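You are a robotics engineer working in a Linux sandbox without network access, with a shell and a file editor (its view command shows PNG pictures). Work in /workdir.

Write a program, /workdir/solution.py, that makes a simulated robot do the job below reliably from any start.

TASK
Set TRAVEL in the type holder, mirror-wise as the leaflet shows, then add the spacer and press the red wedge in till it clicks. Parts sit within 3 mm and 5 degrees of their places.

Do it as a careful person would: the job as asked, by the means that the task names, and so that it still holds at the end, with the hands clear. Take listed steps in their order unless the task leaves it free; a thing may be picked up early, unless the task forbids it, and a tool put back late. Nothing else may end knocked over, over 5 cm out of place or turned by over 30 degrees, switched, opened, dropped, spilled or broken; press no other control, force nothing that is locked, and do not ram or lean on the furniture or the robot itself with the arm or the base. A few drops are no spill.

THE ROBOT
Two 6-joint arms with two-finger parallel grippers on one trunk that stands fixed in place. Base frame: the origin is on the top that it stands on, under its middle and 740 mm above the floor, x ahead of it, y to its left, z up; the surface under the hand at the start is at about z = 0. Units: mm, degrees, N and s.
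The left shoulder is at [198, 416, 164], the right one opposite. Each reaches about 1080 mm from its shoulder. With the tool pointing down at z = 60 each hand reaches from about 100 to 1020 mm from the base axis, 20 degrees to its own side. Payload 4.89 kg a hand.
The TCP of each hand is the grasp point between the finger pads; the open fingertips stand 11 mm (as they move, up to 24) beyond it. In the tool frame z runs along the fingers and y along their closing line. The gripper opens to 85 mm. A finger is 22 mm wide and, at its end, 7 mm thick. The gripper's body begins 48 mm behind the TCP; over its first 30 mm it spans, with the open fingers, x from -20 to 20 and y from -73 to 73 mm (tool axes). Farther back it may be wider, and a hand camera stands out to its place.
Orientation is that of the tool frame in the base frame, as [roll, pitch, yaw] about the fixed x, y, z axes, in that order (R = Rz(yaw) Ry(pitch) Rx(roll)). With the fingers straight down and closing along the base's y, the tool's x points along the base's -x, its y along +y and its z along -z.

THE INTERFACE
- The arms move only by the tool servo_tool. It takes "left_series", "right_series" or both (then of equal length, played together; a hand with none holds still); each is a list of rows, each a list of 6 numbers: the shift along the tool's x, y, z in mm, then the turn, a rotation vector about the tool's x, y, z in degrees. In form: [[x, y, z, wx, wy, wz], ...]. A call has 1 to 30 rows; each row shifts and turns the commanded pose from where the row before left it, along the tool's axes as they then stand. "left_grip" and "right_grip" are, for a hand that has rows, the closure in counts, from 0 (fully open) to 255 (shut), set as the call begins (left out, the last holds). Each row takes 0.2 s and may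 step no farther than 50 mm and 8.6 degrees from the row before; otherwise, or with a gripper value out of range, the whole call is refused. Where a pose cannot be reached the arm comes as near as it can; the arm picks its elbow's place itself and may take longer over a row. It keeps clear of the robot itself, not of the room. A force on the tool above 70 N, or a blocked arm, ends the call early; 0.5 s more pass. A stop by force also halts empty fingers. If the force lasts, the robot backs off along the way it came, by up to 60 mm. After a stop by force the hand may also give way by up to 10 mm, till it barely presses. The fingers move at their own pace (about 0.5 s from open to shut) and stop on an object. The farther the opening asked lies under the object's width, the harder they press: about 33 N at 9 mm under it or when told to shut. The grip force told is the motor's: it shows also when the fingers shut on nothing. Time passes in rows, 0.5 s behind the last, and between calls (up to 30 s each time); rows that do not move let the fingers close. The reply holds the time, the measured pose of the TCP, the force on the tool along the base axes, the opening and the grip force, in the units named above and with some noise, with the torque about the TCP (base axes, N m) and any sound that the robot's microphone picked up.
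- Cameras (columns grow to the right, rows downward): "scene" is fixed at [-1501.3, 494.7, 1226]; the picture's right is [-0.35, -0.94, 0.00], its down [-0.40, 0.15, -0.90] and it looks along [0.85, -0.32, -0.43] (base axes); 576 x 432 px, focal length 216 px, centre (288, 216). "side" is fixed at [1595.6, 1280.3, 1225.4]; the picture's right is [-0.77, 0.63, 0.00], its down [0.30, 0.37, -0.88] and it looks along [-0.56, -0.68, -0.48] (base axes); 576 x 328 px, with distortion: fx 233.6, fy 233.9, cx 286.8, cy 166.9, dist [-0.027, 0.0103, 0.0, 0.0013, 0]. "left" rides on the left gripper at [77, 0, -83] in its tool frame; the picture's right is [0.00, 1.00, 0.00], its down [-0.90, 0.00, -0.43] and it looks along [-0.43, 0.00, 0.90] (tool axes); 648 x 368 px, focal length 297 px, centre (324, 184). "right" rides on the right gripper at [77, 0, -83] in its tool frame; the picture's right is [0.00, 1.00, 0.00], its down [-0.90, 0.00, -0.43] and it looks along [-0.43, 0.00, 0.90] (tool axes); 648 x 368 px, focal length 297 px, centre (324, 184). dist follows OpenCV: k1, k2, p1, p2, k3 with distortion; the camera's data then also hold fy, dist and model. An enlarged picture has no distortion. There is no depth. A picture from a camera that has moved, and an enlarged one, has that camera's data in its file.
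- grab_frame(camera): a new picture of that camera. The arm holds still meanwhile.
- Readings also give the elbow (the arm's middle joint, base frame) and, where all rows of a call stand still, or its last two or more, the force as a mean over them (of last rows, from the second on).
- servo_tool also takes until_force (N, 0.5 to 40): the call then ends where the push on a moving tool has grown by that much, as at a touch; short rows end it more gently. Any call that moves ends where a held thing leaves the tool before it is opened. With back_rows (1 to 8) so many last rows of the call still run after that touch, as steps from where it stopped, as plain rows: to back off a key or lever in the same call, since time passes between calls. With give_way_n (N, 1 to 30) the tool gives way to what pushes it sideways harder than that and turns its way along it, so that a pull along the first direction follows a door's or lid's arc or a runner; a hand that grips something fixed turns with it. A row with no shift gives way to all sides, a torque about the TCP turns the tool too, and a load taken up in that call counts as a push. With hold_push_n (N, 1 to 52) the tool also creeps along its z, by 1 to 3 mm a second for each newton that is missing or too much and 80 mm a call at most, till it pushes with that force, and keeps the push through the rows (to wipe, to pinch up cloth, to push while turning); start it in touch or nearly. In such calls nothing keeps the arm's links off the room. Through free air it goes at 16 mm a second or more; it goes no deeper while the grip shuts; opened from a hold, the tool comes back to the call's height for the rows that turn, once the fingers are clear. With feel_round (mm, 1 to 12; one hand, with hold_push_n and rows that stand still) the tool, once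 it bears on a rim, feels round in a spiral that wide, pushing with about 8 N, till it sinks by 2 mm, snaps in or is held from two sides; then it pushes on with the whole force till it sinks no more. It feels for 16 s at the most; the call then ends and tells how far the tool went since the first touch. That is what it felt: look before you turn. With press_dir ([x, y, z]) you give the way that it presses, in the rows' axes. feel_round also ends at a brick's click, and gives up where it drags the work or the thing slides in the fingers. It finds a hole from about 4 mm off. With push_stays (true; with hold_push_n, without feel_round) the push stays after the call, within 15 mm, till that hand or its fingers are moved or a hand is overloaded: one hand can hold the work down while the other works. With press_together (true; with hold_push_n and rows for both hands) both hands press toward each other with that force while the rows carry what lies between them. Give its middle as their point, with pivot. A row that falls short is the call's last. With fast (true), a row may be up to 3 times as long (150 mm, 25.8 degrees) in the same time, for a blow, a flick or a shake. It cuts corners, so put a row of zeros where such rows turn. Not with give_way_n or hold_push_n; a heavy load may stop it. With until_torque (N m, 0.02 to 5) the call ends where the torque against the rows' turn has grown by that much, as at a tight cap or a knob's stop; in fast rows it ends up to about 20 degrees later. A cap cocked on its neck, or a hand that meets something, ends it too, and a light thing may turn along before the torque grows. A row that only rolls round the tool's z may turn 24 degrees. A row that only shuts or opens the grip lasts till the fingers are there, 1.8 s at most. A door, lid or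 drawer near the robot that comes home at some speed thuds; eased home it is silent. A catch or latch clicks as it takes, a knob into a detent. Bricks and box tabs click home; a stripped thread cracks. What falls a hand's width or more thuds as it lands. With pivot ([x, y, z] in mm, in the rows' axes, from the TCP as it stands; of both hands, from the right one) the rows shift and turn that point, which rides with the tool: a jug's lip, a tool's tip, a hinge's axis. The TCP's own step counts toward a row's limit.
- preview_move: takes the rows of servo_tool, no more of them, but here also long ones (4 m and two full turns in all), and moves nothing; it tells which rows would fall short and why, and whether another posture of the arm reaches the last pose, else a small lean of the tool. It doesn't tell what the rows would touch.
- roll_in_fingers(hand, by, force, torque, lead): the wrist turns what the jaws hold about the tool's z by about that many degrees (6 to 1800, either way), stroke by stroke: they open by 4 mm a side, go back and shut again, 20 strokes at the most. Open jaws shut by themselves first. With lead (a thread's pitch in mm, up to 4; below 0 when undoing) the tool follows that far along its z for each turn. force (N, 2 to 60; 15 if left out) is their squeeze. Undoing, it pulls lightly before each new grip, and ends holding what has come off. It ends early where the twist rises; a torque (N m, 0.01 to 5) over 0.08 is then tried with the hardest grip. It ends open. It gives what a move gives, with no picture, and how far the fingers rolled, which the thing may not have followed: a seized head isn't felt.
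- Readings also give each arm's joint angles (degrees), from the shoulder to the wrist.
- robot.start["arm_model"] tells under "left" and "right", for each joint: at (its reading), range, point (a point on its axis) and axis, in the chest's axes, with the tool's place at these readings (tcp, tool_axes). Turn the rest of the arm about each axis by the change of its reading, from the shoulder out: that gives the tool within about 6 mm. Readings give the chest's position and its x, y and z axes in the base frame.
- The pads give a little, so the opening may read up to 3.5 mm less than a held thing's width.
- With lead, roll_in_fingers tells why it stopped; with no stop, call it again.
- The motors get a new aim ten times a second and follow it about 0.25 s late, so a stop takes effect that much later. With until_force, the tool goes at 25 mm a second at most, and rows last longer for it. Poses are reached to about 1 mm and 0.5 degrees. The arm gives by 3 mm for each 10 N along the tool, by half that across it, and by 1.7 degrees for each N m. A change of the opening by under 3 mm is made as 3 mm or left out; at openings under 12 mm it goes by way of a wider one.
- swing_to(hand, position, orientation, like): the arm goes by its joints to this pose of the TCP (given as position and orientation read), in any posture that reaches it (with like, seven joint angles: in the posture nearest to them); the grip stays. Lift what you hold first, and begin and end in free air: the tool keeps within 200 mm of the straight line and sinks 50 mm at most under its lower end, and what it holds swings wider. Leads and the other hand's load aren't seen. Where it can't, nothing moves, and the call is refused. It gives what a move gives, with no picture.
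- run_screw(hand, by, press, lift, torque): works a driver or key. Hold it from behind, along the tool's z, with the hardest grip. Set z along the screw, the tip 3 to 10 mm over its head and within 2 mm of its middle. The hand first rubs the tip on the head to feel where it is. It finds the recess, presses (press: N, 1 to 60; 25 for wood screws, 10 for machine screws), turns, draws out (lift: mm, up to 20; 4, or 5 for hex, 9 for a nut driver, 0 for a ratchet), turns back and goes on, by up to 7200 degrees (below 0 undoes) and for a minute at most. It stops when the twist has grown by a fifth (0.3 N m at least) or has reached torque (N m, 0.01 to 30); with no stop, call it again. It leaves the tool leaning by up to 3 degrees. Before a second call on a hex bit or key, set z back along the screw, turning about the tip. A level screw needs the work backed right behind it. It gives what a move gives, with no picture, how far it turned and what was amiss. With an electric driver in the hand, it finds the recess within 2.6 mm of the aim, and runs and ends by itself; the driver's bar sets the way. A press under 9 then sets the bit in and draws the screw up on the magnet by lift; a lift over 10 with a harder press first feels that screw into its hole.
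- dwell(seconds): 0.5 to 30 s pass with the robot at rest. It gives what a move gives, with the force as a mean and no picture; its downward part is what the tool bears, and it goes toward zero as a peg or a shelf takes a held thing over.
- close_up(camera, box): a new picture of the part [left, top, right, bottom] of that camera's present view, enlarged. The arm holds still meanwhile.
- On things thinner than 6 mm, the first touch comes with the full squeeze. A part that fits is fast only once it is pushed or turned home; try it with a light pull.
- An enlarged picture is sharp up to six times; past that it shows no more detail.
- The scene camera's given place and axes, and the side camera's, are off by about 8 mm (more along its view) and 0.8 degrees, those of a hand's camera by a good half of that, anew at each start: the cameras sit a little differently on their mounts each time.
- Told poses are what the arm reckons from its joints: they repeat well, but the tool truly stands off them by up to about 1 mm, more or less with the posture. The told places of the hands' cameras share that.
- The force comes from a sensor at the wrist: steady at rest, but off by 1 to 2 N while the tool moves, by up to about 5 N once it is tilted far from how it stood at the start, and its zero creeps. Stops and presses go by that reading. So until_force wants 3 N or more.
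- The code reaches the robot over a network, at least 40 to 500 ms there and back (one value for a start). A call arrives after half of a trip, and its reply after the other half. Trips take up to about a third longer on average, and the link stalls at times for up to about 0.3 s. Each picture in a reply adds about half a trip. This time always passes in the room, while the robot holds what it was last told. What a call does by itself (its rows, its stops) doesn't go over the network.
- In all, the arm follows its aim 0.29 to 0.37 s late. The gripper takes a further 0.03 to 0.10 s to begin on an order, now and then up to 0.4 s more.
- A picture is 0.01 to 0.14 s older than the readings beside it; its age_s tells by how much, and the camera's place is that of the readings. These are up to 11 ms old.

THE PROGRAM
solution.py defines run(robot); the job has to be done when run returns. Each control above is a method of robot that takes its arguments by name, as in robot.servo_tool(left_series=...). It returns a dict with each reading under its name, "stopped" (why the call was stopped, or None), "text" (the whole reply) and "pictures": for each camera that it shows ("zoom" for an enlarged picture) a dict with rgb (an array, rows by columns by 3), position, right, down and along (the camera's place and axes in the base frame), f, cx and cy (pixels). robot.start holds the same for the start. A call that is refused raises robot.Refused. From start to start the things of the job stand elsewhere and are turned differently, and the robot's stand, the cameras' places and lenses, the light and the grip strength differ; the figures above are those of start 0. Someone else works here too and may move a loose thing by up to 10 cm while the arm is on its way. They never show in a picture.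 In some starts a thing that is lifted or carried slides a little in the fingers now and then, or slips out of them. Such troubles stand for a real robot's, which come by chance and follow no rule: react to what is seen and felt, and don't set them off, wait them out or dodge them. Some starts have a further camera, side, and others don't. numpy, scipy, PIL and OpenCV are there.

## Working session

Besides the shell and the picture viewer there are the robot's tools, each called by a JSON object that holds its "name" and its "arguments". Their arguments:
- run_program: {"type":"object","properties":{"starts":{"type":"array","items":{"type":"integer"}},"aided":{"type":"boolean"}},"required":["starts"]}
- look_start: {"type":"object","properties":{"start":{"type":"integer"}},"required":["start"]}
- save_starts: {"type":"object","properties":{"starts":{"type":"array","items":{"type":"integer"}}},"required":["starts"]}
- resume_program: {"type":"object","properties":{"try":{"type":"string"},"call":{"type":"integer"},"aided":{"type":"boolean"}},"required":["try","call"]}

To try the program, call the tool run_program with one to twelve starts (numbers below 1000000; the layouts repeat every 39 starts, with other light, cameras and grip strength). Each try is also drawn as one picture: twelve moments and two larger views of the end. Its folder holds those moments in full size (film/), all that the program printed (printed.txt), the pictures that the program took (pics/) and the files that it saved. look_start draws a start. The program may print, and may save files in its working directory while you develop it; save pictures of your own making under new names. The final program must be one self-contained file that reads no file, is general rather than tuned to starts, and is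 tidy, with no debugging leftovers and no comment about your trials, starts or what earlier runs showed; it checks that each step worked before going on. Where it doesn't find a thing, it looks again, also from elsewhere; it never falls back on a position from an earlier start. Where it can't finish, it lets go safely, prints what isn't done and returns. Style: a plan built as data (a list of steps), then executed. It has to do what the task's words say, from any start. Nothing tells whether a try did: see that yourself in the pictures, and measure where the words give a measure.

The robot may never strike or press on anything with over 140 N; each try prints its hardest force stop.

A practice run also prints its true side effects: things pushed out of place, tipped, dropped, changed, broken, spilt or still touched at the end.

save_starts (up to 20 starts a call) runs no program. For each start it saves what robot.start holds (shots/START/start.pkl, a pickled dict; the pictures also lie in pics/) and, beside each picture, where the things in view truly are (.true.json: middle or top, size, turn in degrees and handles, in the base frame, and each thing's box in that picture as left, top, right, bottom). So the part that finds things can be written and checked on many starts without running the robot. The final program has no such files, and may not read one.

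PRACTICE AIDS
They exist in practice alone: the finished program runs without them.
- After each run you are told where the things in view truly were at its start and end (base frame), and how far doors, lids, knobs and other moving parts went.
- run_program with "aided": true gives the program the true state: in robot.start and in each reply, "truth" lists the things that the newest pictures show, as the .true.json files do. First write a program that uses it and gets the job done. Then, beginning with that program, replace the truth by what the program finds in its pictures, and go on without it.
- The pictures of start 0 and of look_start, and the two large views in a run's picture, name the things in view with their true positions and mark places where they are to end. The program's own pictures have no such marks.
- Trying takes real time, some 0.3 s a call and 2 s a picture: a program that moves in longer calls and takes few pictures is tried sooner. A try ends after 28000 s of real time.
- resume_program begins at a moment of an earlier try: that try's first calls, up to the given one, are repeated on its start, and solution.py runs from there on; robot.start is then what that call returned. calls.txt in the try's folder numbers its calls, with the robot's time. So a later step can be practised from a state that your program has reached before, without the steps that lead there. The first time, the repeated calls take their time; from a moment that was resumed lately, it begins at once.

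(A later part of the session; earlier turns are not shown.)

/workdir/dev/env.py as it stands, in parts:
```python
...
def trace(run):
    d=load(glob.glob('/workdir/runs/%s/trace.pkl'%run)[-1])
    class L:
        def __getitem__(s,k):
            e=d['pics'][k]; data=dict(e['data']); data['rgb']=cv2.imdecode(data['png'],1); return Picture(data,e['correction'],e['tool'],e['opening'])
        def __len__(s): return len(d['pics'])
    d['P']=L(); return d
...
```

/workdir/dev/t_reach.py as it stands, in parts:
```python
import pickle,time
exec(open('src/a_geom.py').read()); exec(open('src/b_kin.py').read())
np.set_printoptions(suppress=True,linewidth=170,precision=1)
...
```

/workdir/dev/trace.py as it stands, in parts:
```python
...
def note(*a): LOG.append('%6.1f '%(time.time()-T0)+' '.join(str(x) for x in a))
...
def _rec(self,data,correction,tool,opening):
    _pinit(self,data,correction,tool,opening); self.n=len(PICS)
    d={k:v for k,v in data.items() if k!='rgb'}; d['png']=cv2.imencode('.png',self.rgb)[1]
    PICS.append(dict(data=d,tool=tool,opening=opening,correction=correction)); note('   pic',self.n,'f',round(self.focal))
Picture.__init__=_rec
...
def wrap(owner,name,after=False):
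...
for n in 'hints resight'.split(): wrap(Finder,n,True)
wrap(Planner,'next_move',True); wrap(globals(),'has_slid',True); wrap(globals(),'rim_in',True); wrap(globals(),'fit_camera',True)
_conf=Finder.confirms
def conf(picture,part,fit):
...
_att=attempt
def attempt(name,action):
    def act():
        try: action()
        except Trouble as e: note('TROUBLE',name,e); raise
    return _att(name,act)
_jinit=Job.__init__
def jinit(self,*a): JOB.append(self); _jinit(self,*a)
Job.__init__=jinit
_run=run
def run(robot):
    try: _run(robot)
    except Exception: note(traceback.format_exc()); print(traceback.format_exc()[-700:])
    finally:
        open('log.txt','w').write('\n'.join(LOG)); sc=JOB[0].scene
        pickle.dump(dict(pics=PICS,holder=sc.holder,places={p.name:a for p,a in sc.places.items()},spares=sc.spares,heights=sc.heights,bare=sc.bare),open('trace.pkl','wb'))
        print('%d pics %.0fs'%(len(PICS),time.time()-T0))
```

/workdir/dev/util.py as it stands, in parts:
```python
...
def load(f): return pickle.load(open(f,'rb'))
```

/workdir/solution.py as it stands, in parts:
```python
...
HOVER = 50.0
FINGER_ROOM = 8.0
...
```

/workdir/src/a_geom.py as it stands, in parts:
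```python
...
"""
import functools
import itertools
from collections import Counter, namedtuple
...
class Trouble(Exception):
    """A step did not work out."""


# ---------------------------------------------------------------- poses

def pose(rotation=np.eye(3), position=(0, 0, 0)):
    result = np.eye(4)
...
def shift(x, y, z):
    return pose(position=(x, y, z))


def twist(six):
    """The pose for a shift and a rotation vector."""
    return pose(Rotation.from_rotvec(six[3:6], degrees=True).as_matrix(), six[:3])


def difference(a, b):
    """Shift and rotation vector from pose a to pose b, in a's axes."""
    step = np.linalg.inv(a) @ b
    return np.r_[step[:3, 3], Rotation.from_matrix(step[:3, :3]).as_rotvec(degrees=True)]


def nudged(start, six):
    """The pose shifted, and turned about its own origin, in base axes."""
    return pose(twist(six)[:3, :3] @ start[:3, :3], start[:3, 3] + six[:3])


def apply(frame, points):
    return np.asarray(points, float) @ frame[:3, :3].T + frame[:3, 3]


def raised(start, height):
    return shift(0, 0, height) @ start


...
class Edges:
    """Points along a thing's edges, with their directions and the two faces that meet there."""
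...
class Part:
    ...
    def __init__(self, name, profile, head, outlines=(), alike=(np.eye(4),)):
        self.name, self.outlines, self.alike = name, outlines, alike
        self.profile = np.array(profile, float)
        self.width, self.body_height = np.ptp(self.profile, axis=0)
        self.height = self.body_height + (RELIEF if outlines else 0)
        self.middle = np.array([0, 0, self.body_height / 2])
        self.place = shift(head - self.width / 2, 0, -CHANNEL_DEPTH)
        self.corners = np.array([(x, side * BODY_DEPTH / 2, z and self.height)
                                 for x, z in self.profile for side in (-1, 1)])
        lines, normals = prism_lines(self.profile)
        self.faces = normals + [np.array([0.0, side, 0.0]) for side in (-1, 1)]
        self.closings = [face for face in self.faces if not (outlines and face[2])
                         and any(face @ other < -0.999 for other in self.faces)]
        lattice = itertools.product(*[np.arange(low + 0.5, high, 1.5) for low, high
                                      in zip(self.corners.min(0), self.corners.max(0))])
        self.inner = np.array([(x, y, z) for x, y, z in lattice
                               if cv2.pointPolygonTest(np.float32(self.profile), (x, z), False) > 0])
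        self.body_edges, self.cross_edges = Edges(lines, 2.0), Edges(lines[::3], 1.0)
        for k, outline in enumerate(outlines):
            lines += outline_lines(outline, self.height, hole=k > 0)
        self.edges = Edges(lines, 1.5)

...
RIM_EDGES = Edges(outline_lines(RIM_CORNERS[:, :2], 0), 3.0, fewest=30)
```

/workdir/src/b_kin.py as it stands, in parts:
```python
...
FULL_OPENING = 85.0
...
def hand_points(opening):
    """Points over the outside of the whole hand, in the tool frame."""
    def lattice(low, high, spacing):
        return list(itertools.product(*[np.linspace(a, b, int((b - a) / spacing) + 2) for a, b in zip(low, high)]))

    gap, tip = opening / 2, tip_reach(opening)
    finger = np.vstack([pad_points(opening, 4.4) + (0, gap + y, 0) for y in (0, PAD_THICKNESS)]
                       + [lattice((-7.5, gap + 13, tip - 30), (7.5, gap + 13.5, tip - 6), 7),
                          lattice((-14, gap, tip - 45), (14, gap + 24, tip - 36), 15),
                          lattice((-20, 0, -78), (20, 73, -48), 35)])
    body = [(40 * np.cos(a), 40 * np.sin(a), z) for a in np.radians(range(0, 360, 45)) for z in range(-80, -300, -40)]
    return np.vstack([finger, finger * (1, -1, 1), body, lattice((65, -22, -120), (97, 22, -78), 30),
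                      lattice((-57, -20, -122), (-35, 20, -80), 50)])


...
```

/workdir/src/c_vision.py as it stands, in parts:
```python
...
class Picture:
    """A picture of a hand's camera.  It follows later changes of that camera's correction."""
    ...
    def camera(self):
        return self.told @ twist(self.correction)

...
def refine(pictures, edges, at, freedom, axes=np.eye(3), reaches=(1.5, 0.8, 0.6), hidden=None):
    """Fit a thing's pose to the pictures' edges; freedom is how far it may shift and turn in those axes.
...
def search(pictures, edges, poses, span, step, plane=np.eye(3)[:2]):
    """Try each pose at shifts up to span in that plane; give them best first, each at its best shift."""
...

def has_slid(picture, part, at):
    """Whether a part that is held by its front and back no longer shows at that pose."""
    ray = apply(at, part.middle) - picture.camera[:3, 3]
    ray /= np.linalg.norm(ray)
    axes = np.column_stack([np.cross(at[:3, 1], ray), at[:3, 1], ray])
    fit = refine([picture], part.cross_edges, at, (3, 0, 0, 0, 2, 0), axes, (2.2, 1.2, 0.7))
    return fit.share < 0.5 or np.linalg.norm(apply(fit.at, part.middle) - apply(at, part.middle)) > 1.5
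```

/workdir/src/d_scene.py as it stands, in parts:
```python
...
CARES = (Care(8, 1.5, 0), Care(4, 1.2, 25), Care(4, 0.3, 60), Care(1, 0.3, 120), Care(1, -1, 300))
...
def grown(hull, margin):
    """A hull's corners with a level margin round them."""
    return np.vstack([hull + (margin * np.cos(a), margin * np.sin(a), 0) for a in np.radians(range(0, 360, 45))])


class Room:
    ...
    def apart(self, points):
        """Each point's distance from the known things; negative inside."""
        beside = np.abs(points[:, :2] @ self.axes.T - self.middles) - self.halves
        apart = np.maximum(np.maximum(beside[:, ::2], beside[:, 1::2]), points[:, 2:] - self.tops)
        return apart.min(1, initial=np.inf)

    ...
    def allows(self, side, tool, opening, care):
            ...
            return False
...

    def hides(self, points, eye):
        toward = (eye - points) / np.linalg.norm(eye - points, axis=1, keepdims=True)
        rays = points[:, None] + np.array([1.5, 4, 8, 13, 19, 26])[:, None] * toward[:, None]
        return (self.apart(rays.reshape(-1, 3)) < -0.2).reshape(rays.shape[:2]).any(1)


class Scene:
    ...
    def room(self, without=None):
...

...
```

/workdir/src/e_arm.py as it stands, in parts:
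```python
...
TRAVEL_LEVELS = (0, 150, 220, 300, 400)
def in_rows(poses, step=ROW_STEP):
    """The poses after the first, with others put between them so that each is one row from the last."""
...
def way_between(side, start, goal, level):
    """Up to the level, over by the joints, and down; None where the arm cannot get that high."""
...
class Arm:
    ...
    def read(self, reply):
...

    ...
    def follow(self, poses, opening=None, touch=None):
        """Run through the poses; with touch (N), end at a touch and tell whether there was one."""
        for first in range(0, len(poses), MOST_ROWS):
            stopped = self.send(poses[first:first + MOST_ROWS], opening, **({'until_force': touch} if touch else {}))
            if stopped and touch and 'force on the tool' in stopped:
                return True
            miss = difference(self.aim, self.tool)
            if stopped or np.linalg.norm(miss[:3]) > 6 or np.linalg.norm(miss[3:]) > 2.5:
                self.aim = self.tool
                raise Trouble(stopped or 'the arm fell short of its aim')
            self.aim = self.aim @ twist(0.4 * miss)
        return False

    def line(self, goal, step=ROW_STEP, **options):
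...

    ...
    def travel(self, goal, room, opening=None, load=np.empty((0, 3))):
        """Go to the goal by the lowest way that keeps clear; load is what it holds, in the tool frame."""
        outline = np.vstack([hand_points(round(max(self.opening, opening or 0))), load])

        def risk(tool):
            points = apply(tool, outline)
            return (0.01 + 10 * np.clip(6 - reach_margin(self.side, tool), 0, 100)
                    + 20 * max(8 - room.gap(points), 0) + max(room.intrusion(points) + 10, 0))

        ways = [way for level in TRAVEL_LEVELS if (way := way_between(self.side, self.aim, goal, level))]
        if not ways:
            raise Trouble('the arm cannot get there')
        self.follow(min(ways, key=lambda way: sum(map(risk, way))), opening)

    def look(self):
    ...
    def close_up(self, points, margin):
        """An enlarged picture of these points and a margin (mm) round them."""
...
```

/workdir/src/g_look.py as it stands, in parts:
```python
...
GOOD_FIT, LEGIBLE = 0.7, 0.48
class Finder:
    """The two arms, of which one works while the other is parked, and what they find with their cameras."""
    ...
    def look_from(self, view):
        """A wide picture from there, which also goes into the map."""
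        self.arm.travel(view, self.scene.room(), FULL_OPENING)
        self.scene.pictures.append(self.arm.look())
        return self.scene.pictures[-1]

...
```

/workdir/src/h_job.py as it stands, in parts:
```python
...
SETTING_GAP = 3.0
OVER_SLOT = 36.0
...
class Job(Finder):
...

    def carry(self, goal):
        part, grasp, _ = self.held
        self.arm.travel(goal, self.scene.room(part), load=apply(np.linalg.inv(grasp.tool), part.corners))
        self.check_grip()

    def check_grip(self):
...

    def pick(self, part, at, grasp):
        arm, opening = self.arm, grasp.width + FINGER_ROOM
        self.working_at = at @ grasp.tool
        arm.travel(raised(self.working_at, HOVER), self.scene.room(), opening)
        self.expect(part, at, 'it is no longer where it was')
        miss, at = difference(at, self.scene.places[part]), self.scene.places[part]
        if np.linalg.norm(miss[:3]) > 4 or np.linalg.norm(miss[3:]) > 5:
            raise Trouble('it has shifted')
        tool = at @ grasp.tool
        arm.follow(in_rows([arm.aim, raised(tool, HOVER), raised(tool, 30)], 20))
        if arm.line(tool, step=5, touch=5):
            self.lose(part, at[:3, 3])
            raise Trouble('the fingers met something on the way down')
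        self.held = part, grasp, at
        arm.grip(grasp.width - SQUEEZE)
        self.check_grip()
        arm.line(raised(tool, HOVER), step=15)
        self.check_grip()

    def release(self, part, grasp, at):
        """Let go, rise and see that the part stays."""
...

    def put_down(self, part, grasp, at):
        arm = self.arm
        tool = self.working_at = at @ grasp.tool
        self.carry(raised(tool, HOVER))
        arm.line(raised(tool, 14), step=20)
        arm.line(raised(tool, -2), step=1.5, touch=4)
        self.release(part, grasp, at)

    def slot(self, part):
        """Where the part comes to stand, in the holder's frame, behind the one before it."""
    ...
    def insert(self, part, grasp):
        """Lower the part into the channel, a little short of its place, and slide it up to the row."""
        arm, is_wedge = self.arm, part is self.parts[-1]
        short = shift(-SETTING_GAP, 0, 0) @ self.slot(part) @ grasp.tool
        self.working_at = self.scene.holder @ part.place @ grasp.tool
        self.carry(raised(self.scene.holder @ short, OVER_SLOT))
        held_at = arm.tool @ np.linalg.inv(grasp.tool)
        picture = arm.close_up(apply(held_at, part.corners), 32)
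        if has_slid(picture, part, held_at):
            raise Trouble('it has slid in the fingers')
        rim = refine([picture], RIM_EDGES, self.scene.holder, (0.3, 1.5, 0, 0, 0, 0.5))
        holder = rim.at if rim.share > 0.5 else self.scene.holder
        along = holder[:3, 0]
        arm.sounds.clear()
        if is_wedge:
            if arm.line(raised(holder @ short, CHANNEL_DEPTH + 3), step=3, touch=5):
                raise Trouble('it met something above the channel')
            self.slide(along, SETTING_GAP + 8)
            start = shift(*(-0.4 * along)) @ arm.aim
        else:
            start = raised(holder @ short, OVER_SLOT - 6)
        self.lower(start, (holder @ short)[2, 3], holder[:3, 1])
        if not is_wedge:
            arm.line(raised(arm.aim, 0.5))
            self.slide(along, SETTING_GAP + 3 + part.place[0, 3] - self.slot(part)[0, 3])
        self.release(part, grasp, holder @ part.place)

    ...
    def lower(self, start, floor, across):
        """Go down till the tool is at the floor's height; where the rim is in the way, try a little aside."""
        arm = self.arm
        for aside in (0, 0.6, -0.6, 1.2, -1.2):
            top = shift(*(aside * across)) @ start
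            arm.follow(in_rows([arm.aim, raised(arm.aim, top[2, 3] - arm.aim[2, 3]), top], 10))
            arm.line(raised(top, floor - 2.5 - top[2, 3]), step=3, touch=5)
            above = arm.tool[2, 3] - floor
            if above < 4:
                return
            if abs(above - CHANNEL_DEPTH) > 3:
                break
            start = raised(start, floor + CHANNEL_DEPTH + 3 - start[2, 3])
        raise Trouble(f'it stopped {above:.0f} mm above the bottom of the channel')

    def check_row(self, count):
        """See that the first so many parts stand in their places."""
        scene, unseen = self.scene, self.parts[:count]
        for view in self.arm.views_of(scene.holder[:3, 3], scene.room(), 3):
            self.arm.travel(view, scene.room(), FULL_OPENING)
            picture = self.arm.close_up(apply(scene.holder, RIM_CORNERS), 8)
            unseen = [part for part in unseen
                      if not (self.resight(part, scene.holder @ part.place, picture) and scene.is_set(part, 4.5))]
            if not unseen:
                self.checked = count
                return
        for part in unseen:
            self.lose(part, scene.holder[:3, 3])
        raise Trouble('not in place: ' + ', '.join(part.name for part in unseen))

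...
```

View /tmp/m0.png

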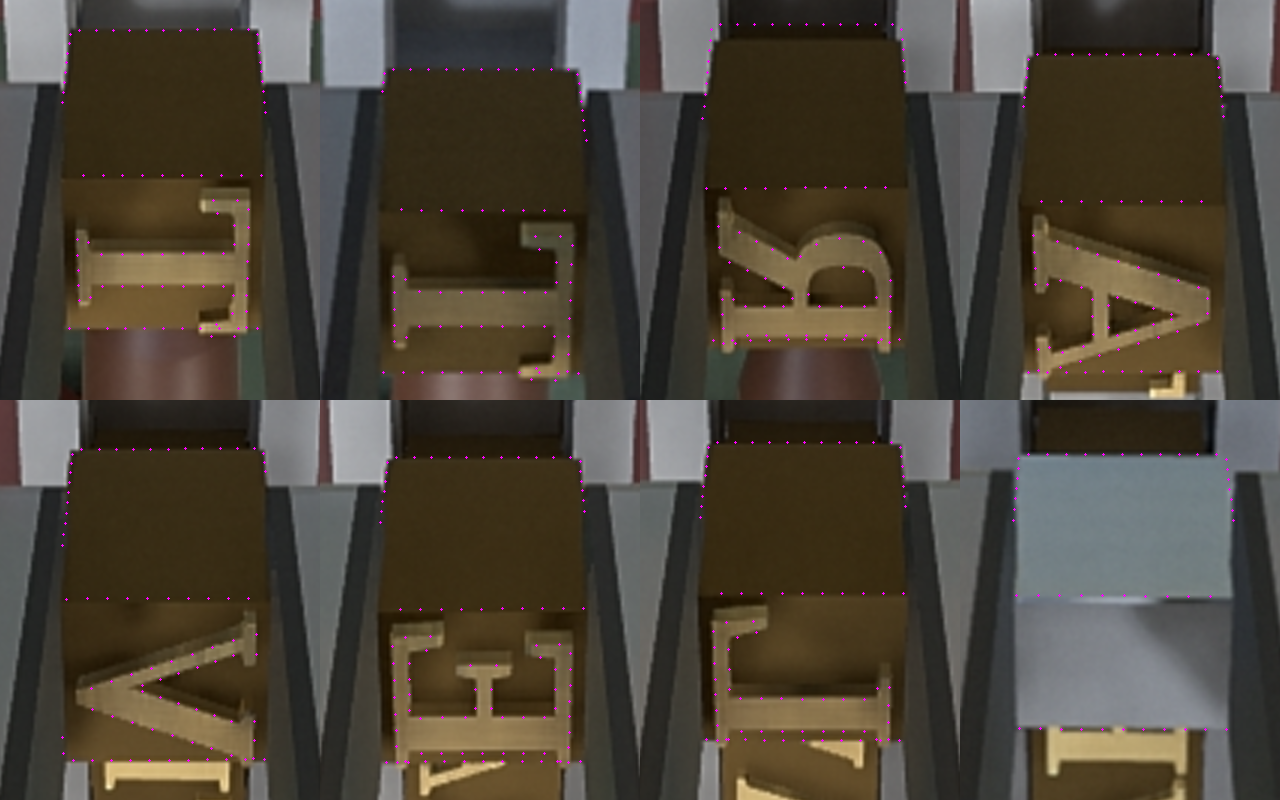

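```bash
cd /workdir; python - <<'E'
import re
def sub(f,a,b,n=1):
    s=open(f).read(); assert s.count(a)>=1,(f,a); open(f,'w').write(s.replace(a,b) if n==0 else s.replace(a,b,n))
# vision
s=open('src/c_vision.py').read(); i=s.index('def has_slid')
s=s[:i]+'''def match_held(picture, part, at, tool):
    """The best fit of a part that was gripped at that pose and may have slid between the pads since."""
    middle, closing = apply(at, part.middle), tool[:3, 1]
    across = np.cross(closing, middle - picture.camera[:3, 3])
    poses = [nudged(at @ shift(*part.middle), np.r_[0, 0, 0, closing * angle]) @ shift(*-part.middle)
             for angle in range(-30, 31, 5)]
    poses = search([picture], part.edges, poses, 7.5, 1.25, np.array([across / np.linalg.norm(across), closing / 10]))
    return max((refine([picture], part.edges, near, (3, 0.5, 3, 0, 5, 0), tool[:3, :3], (1.5, 1, 0.8, 0.6))
                for near in poses[:3] + [at]), key=lambda fit: fit.evidence)


'''
open('src/c_vision.py','w').write(s)
sub('src/a_geom.py',"self.body_edges, self.cross_edges = Edges(lines, 2.0), Edges(lines[::3], 1.0)","self.body_edges = Edges(lines, 2.0)")
sub('src/a_geom.py','''    """A step did not work out."""
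''','''    """A step did not work out."""


class OutOfReach(Trouble):
    """The arm fell short of its aim."""
''')
sub('src/a_geom.py','import functools\n','import contextlib\nimport functools\n')
sub('src/b_kin.py',"""    body = [(40 * np.cos(a), 40 * np.sin(a), z) for a in np.radians(range(0, 360, 45)) for z in range(-80, -300, -40)]
    return np.vstack([finger, finger * (1, -1, 1), body, lattice((65, -22, -120), (97, 22, -78), 30),""","""    body = [(44 * np.cos(a), 44 * np.sin(a), z) for a in np.radians(range(0, 360, 45)) for z in range(-80, -300, -40)]
    return np.vstack([finger, finger * (1, -1, 1), body, lattice((59, -28, -126), (103, 28, -72), 30),""")
sub('src/e_arm.py',"""                raise Trouble(stopped or 'the arm fell short of its aim')""","""                raise Trouble(stopped) if stopped else OutOfReach('the arm fell short of its aim')""")
sub('src/e_arm.py',"""        ways = [way for level in TRAVEL_LEVELS if (way := way_between(self.side, self.aim, goal, level))]
        if not ways:
            raise Trouble('the arm cannot get there')
        self.follow(min(ways, key=lambda way: sum(map(risk, way))), opening)
""","""        levels = list(TRAVEL_LEVELS)
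        while ways := {level: way for level in levels if (way := way_between(self.side, self.aim, goal, level))}:
            level = min(ways, key=lambda level: sum(map(risk, ways[level])))
            with contextlib.suppress(OutOfReach):
                return self.follow(ways[level], opening)
            levels = [other for other in levels if other > max(level, self.tool[2, 3])]
            if np.linalg.norm(difference(self.tool, goal)) < 20:
                break
        raise OutOfReach('the arm cannot get there')

    def visit(self, view, room):
        \"\"\"Go as near to that view as the arm can.\"\"\"
        with contextlib.suppress(OutOfReach):
            self.travel(view, room, FULL_OPENING)
""")
sub('src/g_look.py',"self.arm.travel(view, self.scene.room(), FULL_OPENING)","self.arm.visit(view, self.scene.room())")
sub('src/h_job.py',"self.arm.travel(view, scene.room(), FULL_OPENING)","self.arm.visit(view, scene.room())")
sub('src/d_scene.py','''    def hides(self, points, eye):''','''    def way_out(self, load, hand):
        """The level shift that takes a load from under or beside other things before it is lifted."""
        for distance in (0, 4, 8, 12):
            shifts = [way for way in grown(np.zeros((1, 3)), distance) if self.apart(load + way).min() > 2.5]
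            if shifts:
                return max(shifts, key=lambda way: self.apart(np.vstack([load, hand]) + way).min())
        return np.zeros(3)

    def hides(self, points, eye):''')
sub('src/h_job.py','''    def carry(self, goal):
        part, grasp, _ = self.held
        self.arm.travel(goal, self.scene.room(part), load=apply(np.linalg.inv(grasp.tool), part.corners))
        self.check_grip()
''','''    def carry(self, at):
        """Bring the held part to that pose and note how it sits in the fingers; give the picture and the fit."""
        arm, (part, grasp, taken_from) = self.arm, self.held
        arm.travel(at @ grasp.tool, self.scene.room(part), load=apply(np.linalg.inv(grasp.tool), part.corners))
        self.check_grip()
        at, middle = arm.tool @ np.linalg.inv(grasp.tool), shift(*part.middle)
        picture = arm.close_up(apply(at, part.corners), 32)
        fit = match_held(picture, part, at, arm.tool)
        if fit.share > GOOD_FIT:
            slid = difference(at @ middle, fit.at @ middle)
            if np.linalg.norm(slid[:3]) < 2.5 and np.linalg.norm(slid[3:]) < 5:
                slid = np.r_[grasp.tool[:3, 1] * (grasp.tool[:3, 1] @ slid[:3]), 0, 0, 0]
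            grasp = grasp._replace(tool=middle @ np.linalg.inv(middle @ twist(slid)) @ grasp.tool)
            self.held = part, grasp, taken_from
        return picture, grasp, fit.share > GOOD_FIT
''')
sub('src/h_job.py','''        arm.line(raised(tool, HOVER), step=15)
        self.check_grip()

    def release''','''        aside = shift(*self.scene.room(part).way_out(apply(at, part.inner), apply(tool, hand_points(round(grasp.width)))))
        arm.follow(in_rows([arm.aim, raised(tool, 3), aside @ raised(tool, 3), aside @ raised(tool, HOVER)], 15))
        self.check_grip()

    def release''')
sub('src/h_job.py','''    def put_down(self, part, grasp, at):
        arm = self.arm
        tool = self.working_at = at @ grasp.tool
        self.carry(raised(tool, HOVER))
        arm.line(raised(tool, 14), step=20)
        arm.line(raised(tool, -2), step=1.5, touch=4)
''','''    def put_down(self, part, grasp, at):
        arm, self.working_at = self.arm, at @ grasp.tool
        _, slid, _ = self.carry(raised(at, HOVER))
        if self.scene.room(part).allows(arm.side, at @ slid.tool, grasp.width + FINGER_ROOM, CARES[2]):
            grasp = slid
        arm.follow(in_rows([arm.aim, raised(at @ grasp.tool, HOVER), raised(at @ grasp.tool, 16)], 20))
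        arm.line(raised(at @ grasp.tool, -3), step=2, touch=4)
''')
sub('src/h_job.py','''        short = shift(-SETTING_GAP, 0, 0) @ self.slot(part) @ grasp.tool
        self.working_at = self.scene.holder @ part.place @ grasp.tool
        self.carry(raised(self.scene.holder @ short, OVER_SLOT))
        held_at = arm.tool @ np.linalg.inv(grasp.tool)
        picture = arm.close_up(apply(held_at, part.corners), 32)
        if has_slid(picture, part, held_at):
            raise Trouble('it has slid in the fingers')
''','''        short = shift(-SETTING_GAP, 0, 0) @ self.slot(part)
        self.working_at = self.scene.holder @ part.place @ grasp.tool
        picture, grasp, seen = self.carry(raised(self.scene.holder @ short, OVER_SLOT))
        if not seen or np.linalg.norm(difference(self.working_at, self.scene.holder @ part.place @ grasp.tool)[3:]) > 15:
            raise Trouble('it has slid too far in the fingers')
        short = short @ grasp.tool
''')
sub('src/h_job.py',"            if above < 4:","            if above < 5:")
# trace
s=open('dev/trace.py').read()
s=s.replace("wrap(globals(),'has_slid',True); ","")
s=s.replace("_conf=Finder.confirms","""_mh=match_held
def match_held(picture,part,at,tool):
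    f=_mh(picture,part,at,tool); note('   held',short(picture),part.name,'%.2f'%f.share,difference(at@shift(*part.middle),f.at@shift(*part.middle)))
    H=JOB[0].scene.holder
    if np.linalg.norm(at[:2,3]-H[:2,3])<75:
        r=refine([picture], RIM_EDGES, H, (0.3, 1.5, 0, 0, 0, 0.5)); note('   rim %.2f'%r.share,r.evidence,difference(H,r.at))
    return f
_conf=Finder.confirms""")
s=s.replace("""def attempt(name,action):
    def act():""","""SNAPS={}; CALLS=[0]
def snapshot():
    j=JOB[0]; sc=j.scene; nm=lambda d:{p.name:v for p,v in d.items()}
    SNAPS[CALLS[0]]=pickle.dumps(dict(holder=sc.holder,places=nm(sc.places),spares=sc.spares,case=sc.case,heights=sc.heights,bare=sc.bare,pictures=[p.n for p in sc.pictures],side=j.arm.side,
        arms={s:(a.correction,a.calibrated,a.aim,a.sounds) for s,a in j.arms.items()},traces=nm(j.traces),flat={k:getattr(j,k) for k in ('failures','surveyed','checked','clicked')}))
def restore(j,run,call):
    d=pickle.load(open('/workdir/runs/%s/trace.pkl'%run,'rb')); s=pickle.loads(d['snaps'][call]); sc=j.scene; P={p.name:p for p in j.parts}; CALLS[0]=call
    sc.holder,sc.spares,sc.case,sc.heights,sc.bare=[s[k] for k in 'holder spares case heights bare'.split()]
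    sc.places={P[k]:v for k,v in s['places'].items()}; j.traces={P[k]:v for k,v in s['traces'].items()}; j.__dict__.update(s['flat']); j.arm=j.arms[s['side']]
    for k,a in j.arms.items(): a.correction[:],a.calibrated,a.aim,a.sounds=s['arms'][k]
    for n in s['pictures']:
        e=d['pics'][n]; data=dict(e['data']); data['rgb']=cv2.imdecode(data.pop('png'),1); sc.pictures.append(Picture(data,j.arms[e['side']].correction,e['tool'],e['opening']))
class Counted:
    def __init__(s,r): s.r=r
    def __getattr__(s,k):
        v=getattr(s.r,k)
        if k in ('start','Refused'): return v
        def g(**a): CALLS[0]+=1; return v(**a)
        return g
def attempt(name,action):
    if not JOB[0].held: snapshot()
    note('STEP',name,'call',CALLS[0])
    def act():""")
s=s.replace("opening=opening,correction=correction))","opening=opening,correction=correction,side='left' if correction is JOB[0].arms['left'].correction else 'right'))")
s=s.replace("def jinit(self,*a): JOB.append(self); _jinit(self,*a)","def jinit(self,*a):\n    JOB.append(self); _jinit(self,*a)\n    if 'RESUME' in globals(): restore(self,*RESUME)")
s=s.replace("try: _run(robot)","try: _run(Counted(robot))").replace("dict(pics=PICS,","dict(snaps=SNAPS,pics=PICS,")
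open('dev/trace.py','w').write(s)
E
cat > build.sh <<'E'
#!/bin/bash
# ./build.sh [dev/trace.py [RUN CALL]]
cd /workdir; cat src/*.py $1 > solution.py; [ -n "$2" ] && echo "RESUME=('$2',$3)" >> solution.py; python -m py_compile solution.py && echo built
E
./build.sh dev/trace.py; python dev/t_plan.py
```

```text
built
T [(49, [-15.1, 0.0, 36.8]), (37, [-12.9, 0.0, 37.8]), (23, [-10.0, 0.0, 38.4]), (10, [-7.3, 0.0, 38.1]), (0, [-4.0, 0.0, 37.2]), (10, [-1.6, 0.0, 38.1]), (20, [0.4, 0.0, 38.4]), (31, [2.3, 0.0, 37.9]), (44, [3.4, 0.0, 36.8])]
spacer [(38, [-11.7, 0.0, 38.4]), (19, [-8.8, 0.0, 38.1]), (0, [-5.5, 0.0, 37.2]), (14, [-3.9, 0.0, 38.0]), (27, [-1.1, 0.0, 38.3]), (41, [0.5, 0.0, 37.9])]
wedge [(52, [-16.1, 0.0, 36.9]), (38, [-13.8, 0.0, 37.9]), (21, [-11.0, 0.0, 38.3]), (10, [-8.1, 0.0, 38.2]), (0, [-4.8, 0.0, 37.2]), (10, [-2.6, 0.0, 38.0]), (20, [-0.5, 0.0, 38.2]), (30, [1.4, 0.0, 37.9]), (45, [2.5, 0.0, 36.9])]
1 H[255. 155.] | T L30m52 | R L0m93 | A L0m90 | V L0m88 | E L0m87 | L L0m86 | s L0 L0m85 | w L24 R0m95 press r0 4s
24 H[219. 440.] | T L0 R20m30 | R L15 R10m12 | A L0 R20m18 | V L0 R20m12 | E L0 R20m8 | L L0 R30m10 | s R30 R30m6 | w R39 R40m8 press l14 1s
3 H[320. 339.] | T L0m59 | R L0m54 | A L0m49 | V L0m45 | E L0m41 | L L0m39 | s R0m37 | w R24 R0m34 press r0 0s
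10 H[255. 155.] | T R30m24 | R R0m109 | A R0m121 | V L30m98 | E L20m93 | L L10m89 | s R30 R10m89 | w L15!! L39 R0m94 press r0 3s
23 H[270. 390.] | T L0m11 | R L30 L0m8 | A L10m8 | V L15 R0m23 | E L0 R0m19 | L L0 R0m15 | s R0 R0m10 | w R0 R39 R10m19 press r0 1s
27 H[270. 440.] | T L15 R0m22 | R L15 R0m19 | A L15 R0m14 | V L15 R0m9 | E L15 R10m16 | L L10m27 | s L30 L0m9 | w R0 R39 R20m15 press l0 2s
13 H[254. 156.] | T L0m95 | R L0m92 | A L0m89 | V L0m87 | E L0m86 | L L0m85 | s L30!!! R0m98 | w R39 R0m94 press r0 12s
19 H[271. 440.] | T L0 R0m23 | R L0 R0m19 | A L0 R0m14 | V L0 L10m16 | E L10m22 | L L10m28 | s R15 L0m10 | w R39 L0m12 press l0 0s
35 H[254. 156.] | T L0m95 | R L0m92 | A L0m90 | V L0m88 | E L0m86 | L L0m85 | s L0 L0m85 press l0 0s
7 H[319. 341.] | T L0m58 | R L0m53 | A L0 L0m48 | V L0m44 | E L0 L0m41 | L L0m38 | s R0m37 | w R0!! R39 R0m33 press r0 2s
```

{"name": "run_program", "arguments": {"starts": [0,1,3,13], "aided": true}}

```text
start 0: the program ran to its end; ended at 554 s after 311 calls; force stops 0; side effects: none; picture: runs/022_start0/film.png
truly, at the start (base frame, mm): brass letter t type middle [277.0, 689.0, 17.0], turned -72.0 degrees; brass letter r type middle [356.0, 582.0, 17.0], turned 108.0 degrees; brass letter a type middle [359.0, 715.0, 17.0], turned 108.0 degrees; brass letter v type middle [289.0, 649.0, 17.0], turned -72.0 degrees; brass letter e type middle [371.0, 675.0, 17.0], turned -72.0 degrees; brass letter l type middle [318.0, 702.0, 17.0], turned 18.0 degrees; steel spacer middle [364.0, 285.0, 10.0], turned -24.0 degrees; wooden palm middle [420.0, -163.0, 57.0], turned -90.0 degrees; passport cover middle [410.0, 85.0, 5.0], turned -94.0 degrees; foil order slip middle [535.0, 80.0, 0.0],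 turned -96.0 degrees; palm block middle [420.0, -168.0, 15.0], turned -90.0 degrees; finger block middle [285.0, -135.0, 10.0], turned -90.0 degrees; brass letter n type middle [330.0, 662.0, 17.0], turned -72.0 degrees
truly, at the end (base frame, mm): brass letter t type middle [318.0, 356.0, 42.0], turned -90.0 degrees; brass letter r type middle [190.0, 338.0, 12.0], turned -1.0 degrees; brass letter v type middle [289.0, 649.0, 17.0], turned -72.0 degrees; steel spacer middle [364.0, 285.0, 10.0], turned -24.0 degrees; red locking wedge middle [198.0, 204.0, 4.0], turned -65.0 degrees; brass letter y type middle [315.0, 569.0, 17.0], turned -72.0 degrees; brass letter k type middle [397.0, 595.0, 17.0], turned 18.0 degrees; passport cover middle [410.0, 85.0, 5.0], turned -94.0 degrees; type case middle [337.0, 642.0, 6.0], turned -72.0 degrees; wooden thumb middle [285.0, -39.0, 44.0], turned -90.0 degrees; foil stamp leaflet middle [580.0, 458.0, 133.0], turned -93.0 degrees
set the R: stopped in row 6 (left hand): the held thing left the tool; the commanded pose is now the measured one
recover: the fingers are 6.0 mm apart: the part is not squarely between them
recover: the fingers are 6.0 mm apart: the part is not squarely between them
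recover: the fingers are 6.0 mm apart: the part is not squarely between them
set the R: it has shifted
recover: the fingers are 24.8 mm apart: the part is not squarely between them
recover: the fingers are 24.8 mm apart: the part is not squarely between them
recover: the fingers are 24.8 mm apart: the part is not squarely between them
set the R: it did not come up against the row
set the R: it stopped 26 mm above the bottom of the channel
set the R: it stopped 27 mm above the bottom of the channel
set the R: it stopped 26 mm above the bottom of the channel
set the R: it stopped 29 mm above the bottom of the channel
set the R: it stopped 28 mm above the bottom of the channel
set the R: it stopped 28 mm above the bottom of the channel
set the R: it stopped 29 mm above the bottom of the channel
set the R: it stopped 29 mm above the bottom of the channel
recover: stopped in row 16 (right hand): the held thing left the tool; the commanded pose is now the measured one
Not done: set the R; set the A; set the V; set the E; set the L; set the spacer; check the word and the spacer; set the wedge; press the wedge in till it clicks; check the locked holder
90 pics 379s

start 1: the program ran to its end; ended at 728 s after 315 calls; force stops 0; side effects: hand rest was pushed out of place; picture: runs/022_start1/film.png
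truly, at the start (base frame, mm): brass letter t type middle [357.0, 439.0, 17.0], turned -106.0 degrees; brass letter r type middle [364.0, 306.0, 17.0], turned 74.0 degrees; brass letter a type middle [440.0, 415.0, 17.0], turned 74.0 degrees; brass letter v type middle [346.0, 399.0, 17.0], turned -106.0 degrees; brass letter e type middle [428.0, 375.0, 17.0], turned -106.0 degrees; brass letter l type middle [398.0, 427.0, 17.0], turned -16.0 degrees; brass letter n type middle [387.0, 387.0, 17.0], turned -106.0 degrees; type case middle [381.0, 367.0, 6.0], turned -106.0 degrees; brass letter f type middle [417.0, 335.0, 17.0], turned -106.0 degrees; brass letter p type middle [375.0, 347.0, 17.0], turned -106.0 degrees; brass letter w type middle [334.0, 358.0, 17.0], turned 74.0 degrees; brass letter k type middle [405.0, 294.0, 17.0], turned -16.0 degrees; brass letter y type middle [323.0, 318.0, 17.0], turned -106.0 degrees
truly, at the end (base frame, mm): brass letter t type middle [219.0, 120.0, 38.0], turned -135.0 degrees; brass letter r type middle [230.0, 131.0, 38.0], turned -135.0 degrees; brass letter a type middle [242.0, 143.0, 38.0], turned -135.0 degrees; brass letter v type middle [253.0, 155.0, 38.0], turned -135.0 degrees; brass letter e type middle [264.0, 165.0, 38.0], turned -135.0 degrees; brass letter l type middle [275.0, 176.0, 38.0], turned -135.0 degrees; steel spacer middle [284.0, 185.0, 36.0], turned -135.0 degrees; red locking wedge middle [294.0, 195.0, 37.0], turned -135.0 degrees; foil stamp leaflet middle [461.0, 89.0, 133.0], turned -137.0 degrees; brass letter y type middle [323.0, 318.0, 17.0], turned -106.0 degrees; brass letter k type middle [405.0, 294.0, 17.0], turned -16.0 degrees; brass letter w type middle [335.0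, 359.0, 17.0], turned 74.0 degrees; brass letter p type middle [375.0, 347.0, 17.0], turned -106.0 degrees; brass letter f type middle [417.0, 335.0, 17.0], turned -106.0 degrees; type case middle [381.0, 367.0, 6.0], turned -106.0 degrees; brass letter n type middle [387.0, 387.0, 17.0], turned -106.0 degrees
set the spacer: stopped in row 11 (left hand): the held thing left the tool; the commanded pose is now the measured one
set the spacer: it did not stay as it was put
TRAVEL is set and the wedge has clicked in.
98 pics 506s

start 3: the program ran to its end; ended at 696 s after 315 calls; force stops 0; side effects: none; picture: runs/022_start3/film.png
truly, at the start (base frame, mm): brass letter t type middle [293.0, 618.0, 17.0], turned -79.0 degrees; brass letter r type middle [359.0, 503.0, 17.0], turned 101.0 degrees; brass letter a type middle [378.0, 635.0, 17.0], turned 101.0 degrees; brass letter v type middle [301.0, 577.0, 17.0], turned -79.0 degrees; brass letter e type middle [386.0, 593.0, 17.0], turned -79.0 degrees; brass letter l type middle [336.0, 626.0, 17.0], turned 11.0 degrees; steel spacer middle [178.0, 316.0, 10.0], turned -142.0 degrees; red locking wedge middle [299.0, 197.0, 4.0], turned 43.0 degrees; passport cover middle [410.0, 35.0, 5.0], turned -94.0 degrees; foil order slip middle [535.0, 30.0, 0.0], turned -96.0 degrees; wooden thumb middle [285.0, -89.0, 44.0], turned -90.0 degrees; wooden palm middle [420.0, -213.0, 57.0], turned -90.0 degrees; medium wooden finger middle [285.0, -139.0, 50.0], turned -90.0 degrees; palm block middle [420.0, -218.0, 15.0], turned -90.0 degrees; short wooden finger middle [285.0, -185.0, 42.0], turned -90.0 degrees; long wooden finger middle [285.0, -231.0, 56.0], turned -90.0 degrees
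truly, at the end (base frame, mm): brass letter t type middle [320.0, 290.0, 38.0], turned -90.0 degrees; brass letter r type middle [320.0, 306.0, 38.0], turned -90.0 degrees; brass letter a type middle [320.0, 322.0, 38.0], turned -90.0 degrees; brass letter v type middle [320.0, 338.0, 38.0], turned -90.0 degrees; brass letter e type middle [320.0, 354.0, 38.0], turned -90.0 degrees; brass letter l type middle [320.0, 368.0, 38.0], turned -90.0 degrees; steel spacer middle [320.0, 381.0, 36.0], turned -90.0 degrees; red locking wedge middle [320.0, 396.0, 37.0], turned -90.0 degrees; brass letter y type middle [317.0, 495.0, 17.0], turned -79.0 degrees; brass letter w type middle [309.0, 536.0, 17.0], turned 101.0 degrees; brass letter p type middle [351.0, 544.0, 17.0], turned -79.0 degrees; brass letter k type middle [402.0, 511.0, 17.0], turned 11.0 degrees; type case middle [347.0, 565.0, 6.0], turned -79.0 degrees; brass letter f type middle [394.0, 552.0, 17.0], turned -79.0 degrees; brass letter n type middle [343.0, 585.0, 17.0], turned -79.0 degrees; foil stamp leaflet middle [609.0, 339.0, 133.0], turned -92.0 degrees
set the wedge: stopped in row 11 (right hand): the held thing left the tool; the commanded pose is now the measured one
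TRAVEL is set and the wedge has clicked in.
110 pics 466s

start 13: the program ran to its end; ended at 735 s after 341 calls; force stops 0; side effects: hand rest was pushed out of place; picture: runs/022_start13/film.png
truly, at the start (base frame, mm): brass letter t type middle [333.0, 488.0, 17.0], turned -111.0 degrees; brass letter r type middle [328.0, 355.0, 17.0], turned 69.0 degrees; brass letter a type middle [413.0, 458.0, 17.0], turned 69.0 degrees; brass letter v type middle [318.0, 449.0, 17.0], turned -111.0 degrees; brass letter e type middle [398.0, 418.0, 17.0], turned -111.0 degrees; brass letter l type middle [373.0, 473.0, 17.0], turned -21.0 degrees; foil stamp leaflet middle [520.0, 37.0, 133.0], turned -134.0 degrees
truly, at the end (base frame, mm): brass letter t type middle [219.0, 120.0, 38.0], turned -135.0 degrees; brass letter r type middle [230.0, 131.0, 38.0], turned -135.0 degrees; brass letter a type middle [242.0, 143.0, 38.0], turned -135.0 degrees; brass letter v type middle [253.0, 154.0, 38.0], turned -135.0 degrees; brass letter e type middle [264.0, 165.0, 38.0], turned -135.0 degrees; brass letter l type middle [275.0, 176.0, 38.0], turned -135.0 degrees; steel spacer middle [284.0, 185.0, 36.0], turned -135.0 degrees; red locking wedge middle [294.0, 195.0, 37.0], turned -135.0 degrees; brass letter k type middle [368.0, 340.0, 17.0], turned -21.0 degrees; brass letter y type middle [288.0, 371.0, 17.0], turned -111.0 degrees; foil stamp leaflet middle [520.0, 37.0, 133.0], turned -134.0 degrees; brass letter w type middle [303.0, 410.0, 17.0], turned 69.0 degrees; type case middle [350.0, 414.0, 6.0], turned -111.0 degrees; passport cover middle [103.0, -124.0, 5.0], turned -139.0 degrees; foil order slip middle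 [187.0, -216.0, 0.0], turned -141.0 degrees
set the spacer: it is no longer where it was
set the spacer: stopped in row 22 (right hand): the arm was blocked (upper arm on something outside); the commanded pose is now the measured one
set the spacer: stopped in row 27 (right hand): the arm was blocked (upper arm on something outside); the commanded pose is now the measured one
set the wedge: the fingers met something on the way down
set the wedge: stopped in row 25 (right hand): the arm was blocked (upper arm on something outside); the commanded pose is now the measured one
set the wedge: the fingers met something on the way down
TRAVEL is set and the wedge has clicked in.
123 pics 522s
```

View /workdir/runs/022_start13/film.png

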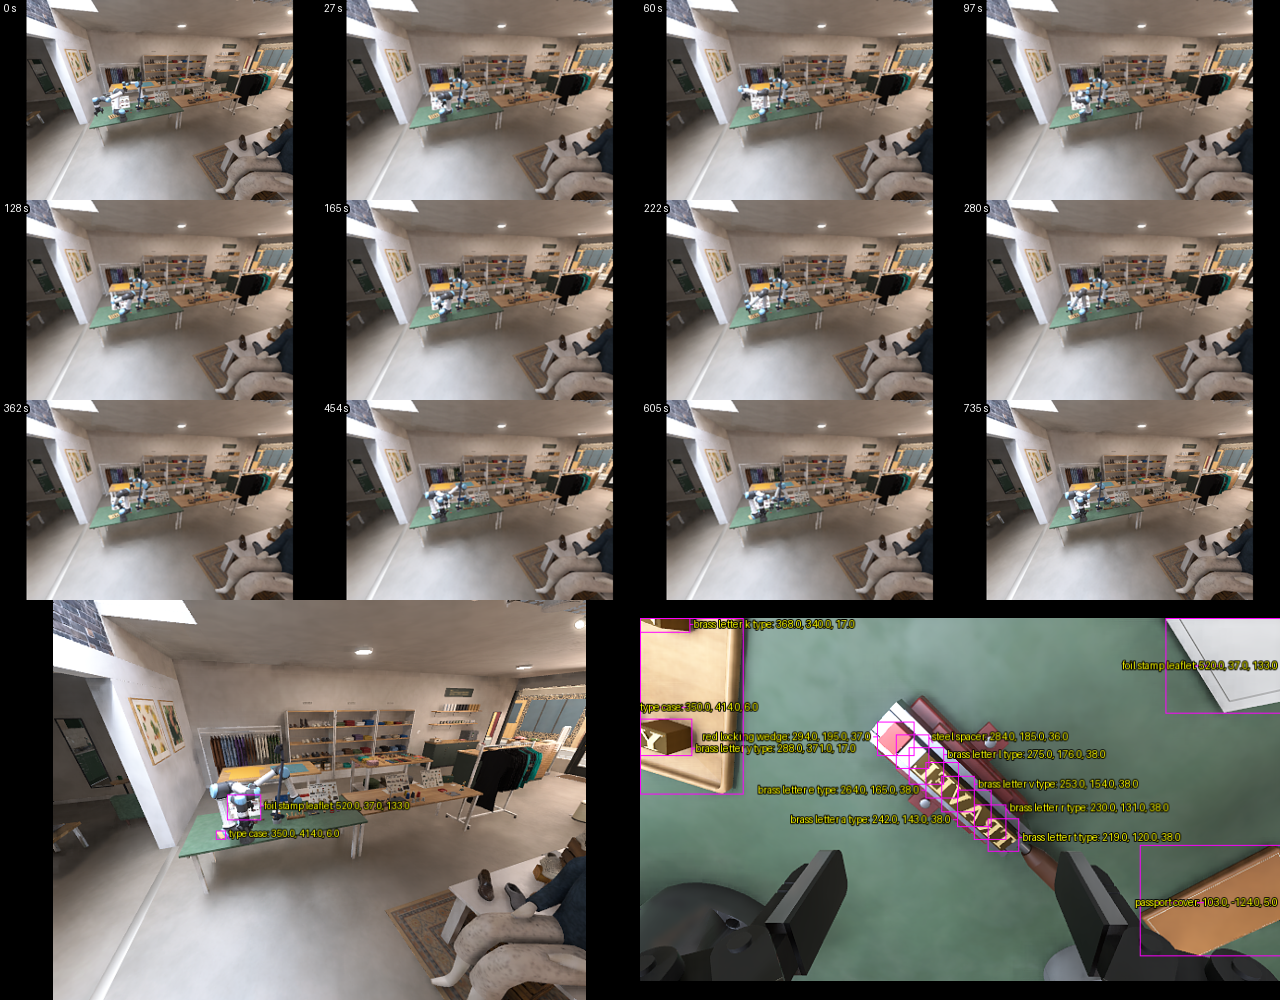

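```bash
cd /workdir; grep -n -B6 "blocked" runs/022_start13/log.txt | grep -v "pic \|TROUBLE" | cut -c1-200 | head -40
```

```text
406- 295.8    hints pic65 spacer -> [[204.79 208.69   9.93]]
407- 296.2 inspect spacer [204.79 208.69   9.93]
408- 297.5      send right 5 open 85.0 {} -> [214.3 208.5 107.3][179.9  -0.1   0. ] miss [0.1 0.2 0. ] F [ 0.6  0.7 -0.1] w 84.8   
411: 301.5      send right 30 open 85.0 {} -> [156.5 211.4 150.1][-173.1    1.  -102.5] miss [-24.2  -7.9  28.4] F [ 0.6  0.2 -0.9] w 84.8  stopped in row 22 (right hand): the arm was blocked (upper a
--
423- 307.4    hints pic71 spacer -> [[204.51 208.65   9.93]]
424- 307.8 inspect spacer [204.51 208.65   9.93]
425- 309.2      send right 5 open 85.0 {} -> [214.  208.4 107.5][-179.8    0.    -0.2] miss [ 0.1  0.2 -0.2] F [ 0.7  0.6 -0.3] w 84.8   
428: 313.6      send right 30 open 85.0 {} -> [142.5 210.5 160.8][-173.     4.8 -127.8] miss [-13.2  -4.4  15.3] F [ 0.4  0.7 -0.6] w 84.8  stopped in row 27 (right hand): the arm was blocked (upper a
--
527- 383.7      send right 5 open 85.0 {} -> [117.4 144.  100.9][-179.9    0.2   -0.2] miss [-0.2  0.3  0.5] F [ 0.5  0.2 -0.9] w 85.2   
530- 387.2      send right 17 open 85.0 {} -> [108.3  53.6 176.8][-179.8   11.9  -90. ] miss [ 0.2 -0.1 -0.3] F [ 0.4  0.1 -0.8] w 85.2   
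533: 391.6      send right 30 open 85.0 {} -> [ 67.9 144.3 400.1][-178.4    5.3 -169.2] miss [-45.8 -22.3   9.2] F [ 0.1 -0.3 -1.6] w 85.2  stopped in row 25 (right hand): the arm was blocked (upper a
```

```bash
cd /workdir; ls shots | wc -l; python - <<'E'
import json,glob,collections
for st in (0,1,13,10,35,24,19,23,27,7,32):
    things={}
    for f in glob.glob(f'shots/{st}/pics/*.true.json'):
        d=json.load(open(f)); 
        for t in (d if isinstance(d,list) else d.get('things',d)):
            things[t['name']]=t
    print(st,[(k,v.get('middle',v.get('centre')),v.get('size')) for k,v in things.items() if 'brass' not in k])
E
grep -rl "hand rest" shots runs --include=*.json --include=*.txt | head
```

```text
40
0 [('steel spacer', [364.0, 285.0, 10.0], [12.0, 17.0, 20.0]), ('wooden palm', [420.0, -163.0, 57.0], [119.0, 30.0, 85.0]), ('passport cover', [410.0, 85.0, 5.0], [98.0, 138.0, 9.0]), ('foil order slip', [535.0, 80.0, 0.0], [100.0, 65.0, 1.0]), ('palm block', [420.0, -168.0, 15.0], [75.0, 60.0, 29.0]), ('finger block', [285.0, -135.0, 10.0], [230.0, 56.0, 20.0])]
1 [('type case', [381.0, 367.0, 6.0], [205.0, 165.0, 11.0])]
13 [('foil stamp leaflet', [520.0, 37.0, 133.0], [420.0, 193.0, 265.0])]
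10 [('foil stamp leaflet', [479.0, 73.0, 133.0], [420.0, 193.0, 265.0])]
35 [('foil stamp leaflet', [541.0, 20.0, 133.0], [420.0, 193.0, 265.0]), ('type case', [456.0, 295.0, 6.0], [205.0, 165.0, 11.0])]
24 [('red locking wedge', [163.0, 127.0, 4.0], [14.0, 17.0, 22.0]), ('foil order slip', [435.0, 130.0, 0.0], [100.0, 65.0, 1.0]), ('wooden palm', [320.0, -113.0, 57.0], [119.0, 30.0, 85.0]), ('passport cover', [310.0, 135.0, 5.0], [98.0, 138.0, 9.0]), ('palm block', [320.0, -118.0, 15.0], [75.0, 60.0, 29.0]), ('wooden thumb', [185.0, 11.0, 44.0], [35.0, 19.0, 70.0]), ('medium wooden finger', [185.0, -177.0, 50.0], [17.0, 16.0, 87.0]), ('short wooden finger', [185.0, -85.0, 42.0], [17.0, 16.0, 71.0]), ('long wooden finger', [185.0, -131.0, 56.0], [17.0, 16.0, 99.0]), ('finger block', [185.0, -85.0, 10.0], [230.0, 56.0, 20.0])]
19 [('red locking wedge', [367.0, 221.0, 4.0], [14.0, 17.0, 22.0]), ('wooden palm', [370.0, -113.0, 57.0], [119.0, 30.0, 85.0]), ('passport cover', [360.0, 135.0, 5.0], [98.0, 138.0, 9.0]), ('palm block', [370.0, -118.0, 15.0], [75.0, 60.0, 29.0]), ('type case', [323.0, 690.0, 6.0], [205.0, 165.0, 11.0]), ('foil order slip', [485.0, 130.0, 0.0], [100.0, 65.0, 1.0])]
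23 [('red locking wedge', [114.0, 246.0, 4.0], [14.0, 17.0, 22.0]), ('foil order slip', [485.0, 80.0, 0.0], [100.0, 65.0, 1.0]), ('passport cover', [360.0, 85.0, 5.0], [98.0, 138.0, 9.0]), ('wooden palm', [370.0, -163.0, 57.0], [119.0, 30.0, 85.0]), ('wooden thumb', [235.0, -39.0, 44.0], [35.0, 19.0, 70.0]), ('medium wooden finger', [235.0, -89.0, 50.0], [17.0, 16.0, 87.0]), ('palm block', [370.0, -168.0, 15.0], [75.0, 60.0, 29.0]), ('type case', [182.0, 609.0, 6.0], [205.0, 165.0, 11.0]), ('short wooden finger', [235.0, -135.0, 42.0], [17.0, 16.0, 71.0]), ('long wooden finger', [235.0, -181.0, 56.0], [17.0, 16.0, 99.0]), ('finger block', [235.0, -135.0, 10.0], [230.0, 56.0, 20.0])]
27 [('wooden palm', [370.0, -113.0, 57.0], [119.0, 30.0, 85.0]), ('foil order slip', [485.0, 130.0, 0.0], [100.0, 65.0, 1.0]), ('palm block', [370.0, -118.0, 15.0], [75.0, 60.0, 29.0]), ('passport cover', [360.0, 135.0, 5.0], [98.0, 138.0, 9.0]), ('medium wooden finger', [235.0, -177.0, 50.0], [17.0, 16.0, 87.0]), ('wooden thumb', [235.0, 11.0, 44.0], [35.0, 19.0, 70.0]), ('short wooden finger', [235.0, -85.0, 42.0], [17.0, 16.0, 71.0]), ('long wooden finger', [235.0, -131.0, 56.0], [17.0, 16.0, 99.0]), ('type case', [202.0, 703.0, 6.0], [205.0, 165.0, 11.0]), ('finger block', [235.0, -85.0, 10.0], [230.0, 56.0, 20.0])]
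7 [('passport cover', [410.0, 35.0, 5.0], [98.0, 138.0, 9.0]), ('foil order slip', [535.0, 30.0, 0.0], [100.0, 65.0, 1.0]), ('foil stamp leaflet', [564.0, 399.0, 133.0], [420.0, 193.0, 265.0]), ('wooden palm', [420.0, -213.0, 57.0], [119.0, 30.0, 85.0]), ('palm block', [420.0, -218.0, 15.0], [75.0, 60.0, 29.0])]
32 [('steel spacer', [375.0, 273.0, 10.0], [12.0, 17.0, 20.0]), ('red locking wedge', [213.0, 352.0, 4.0], [14.0, 17.0, 22.0]), ('type case', [376.0, 594.0, 6.0], [205.0, 165.0, 11.0]), ('passport cover', [410.0, 35.0, 5.0], [98.0, 138.0, 9.0])]
```

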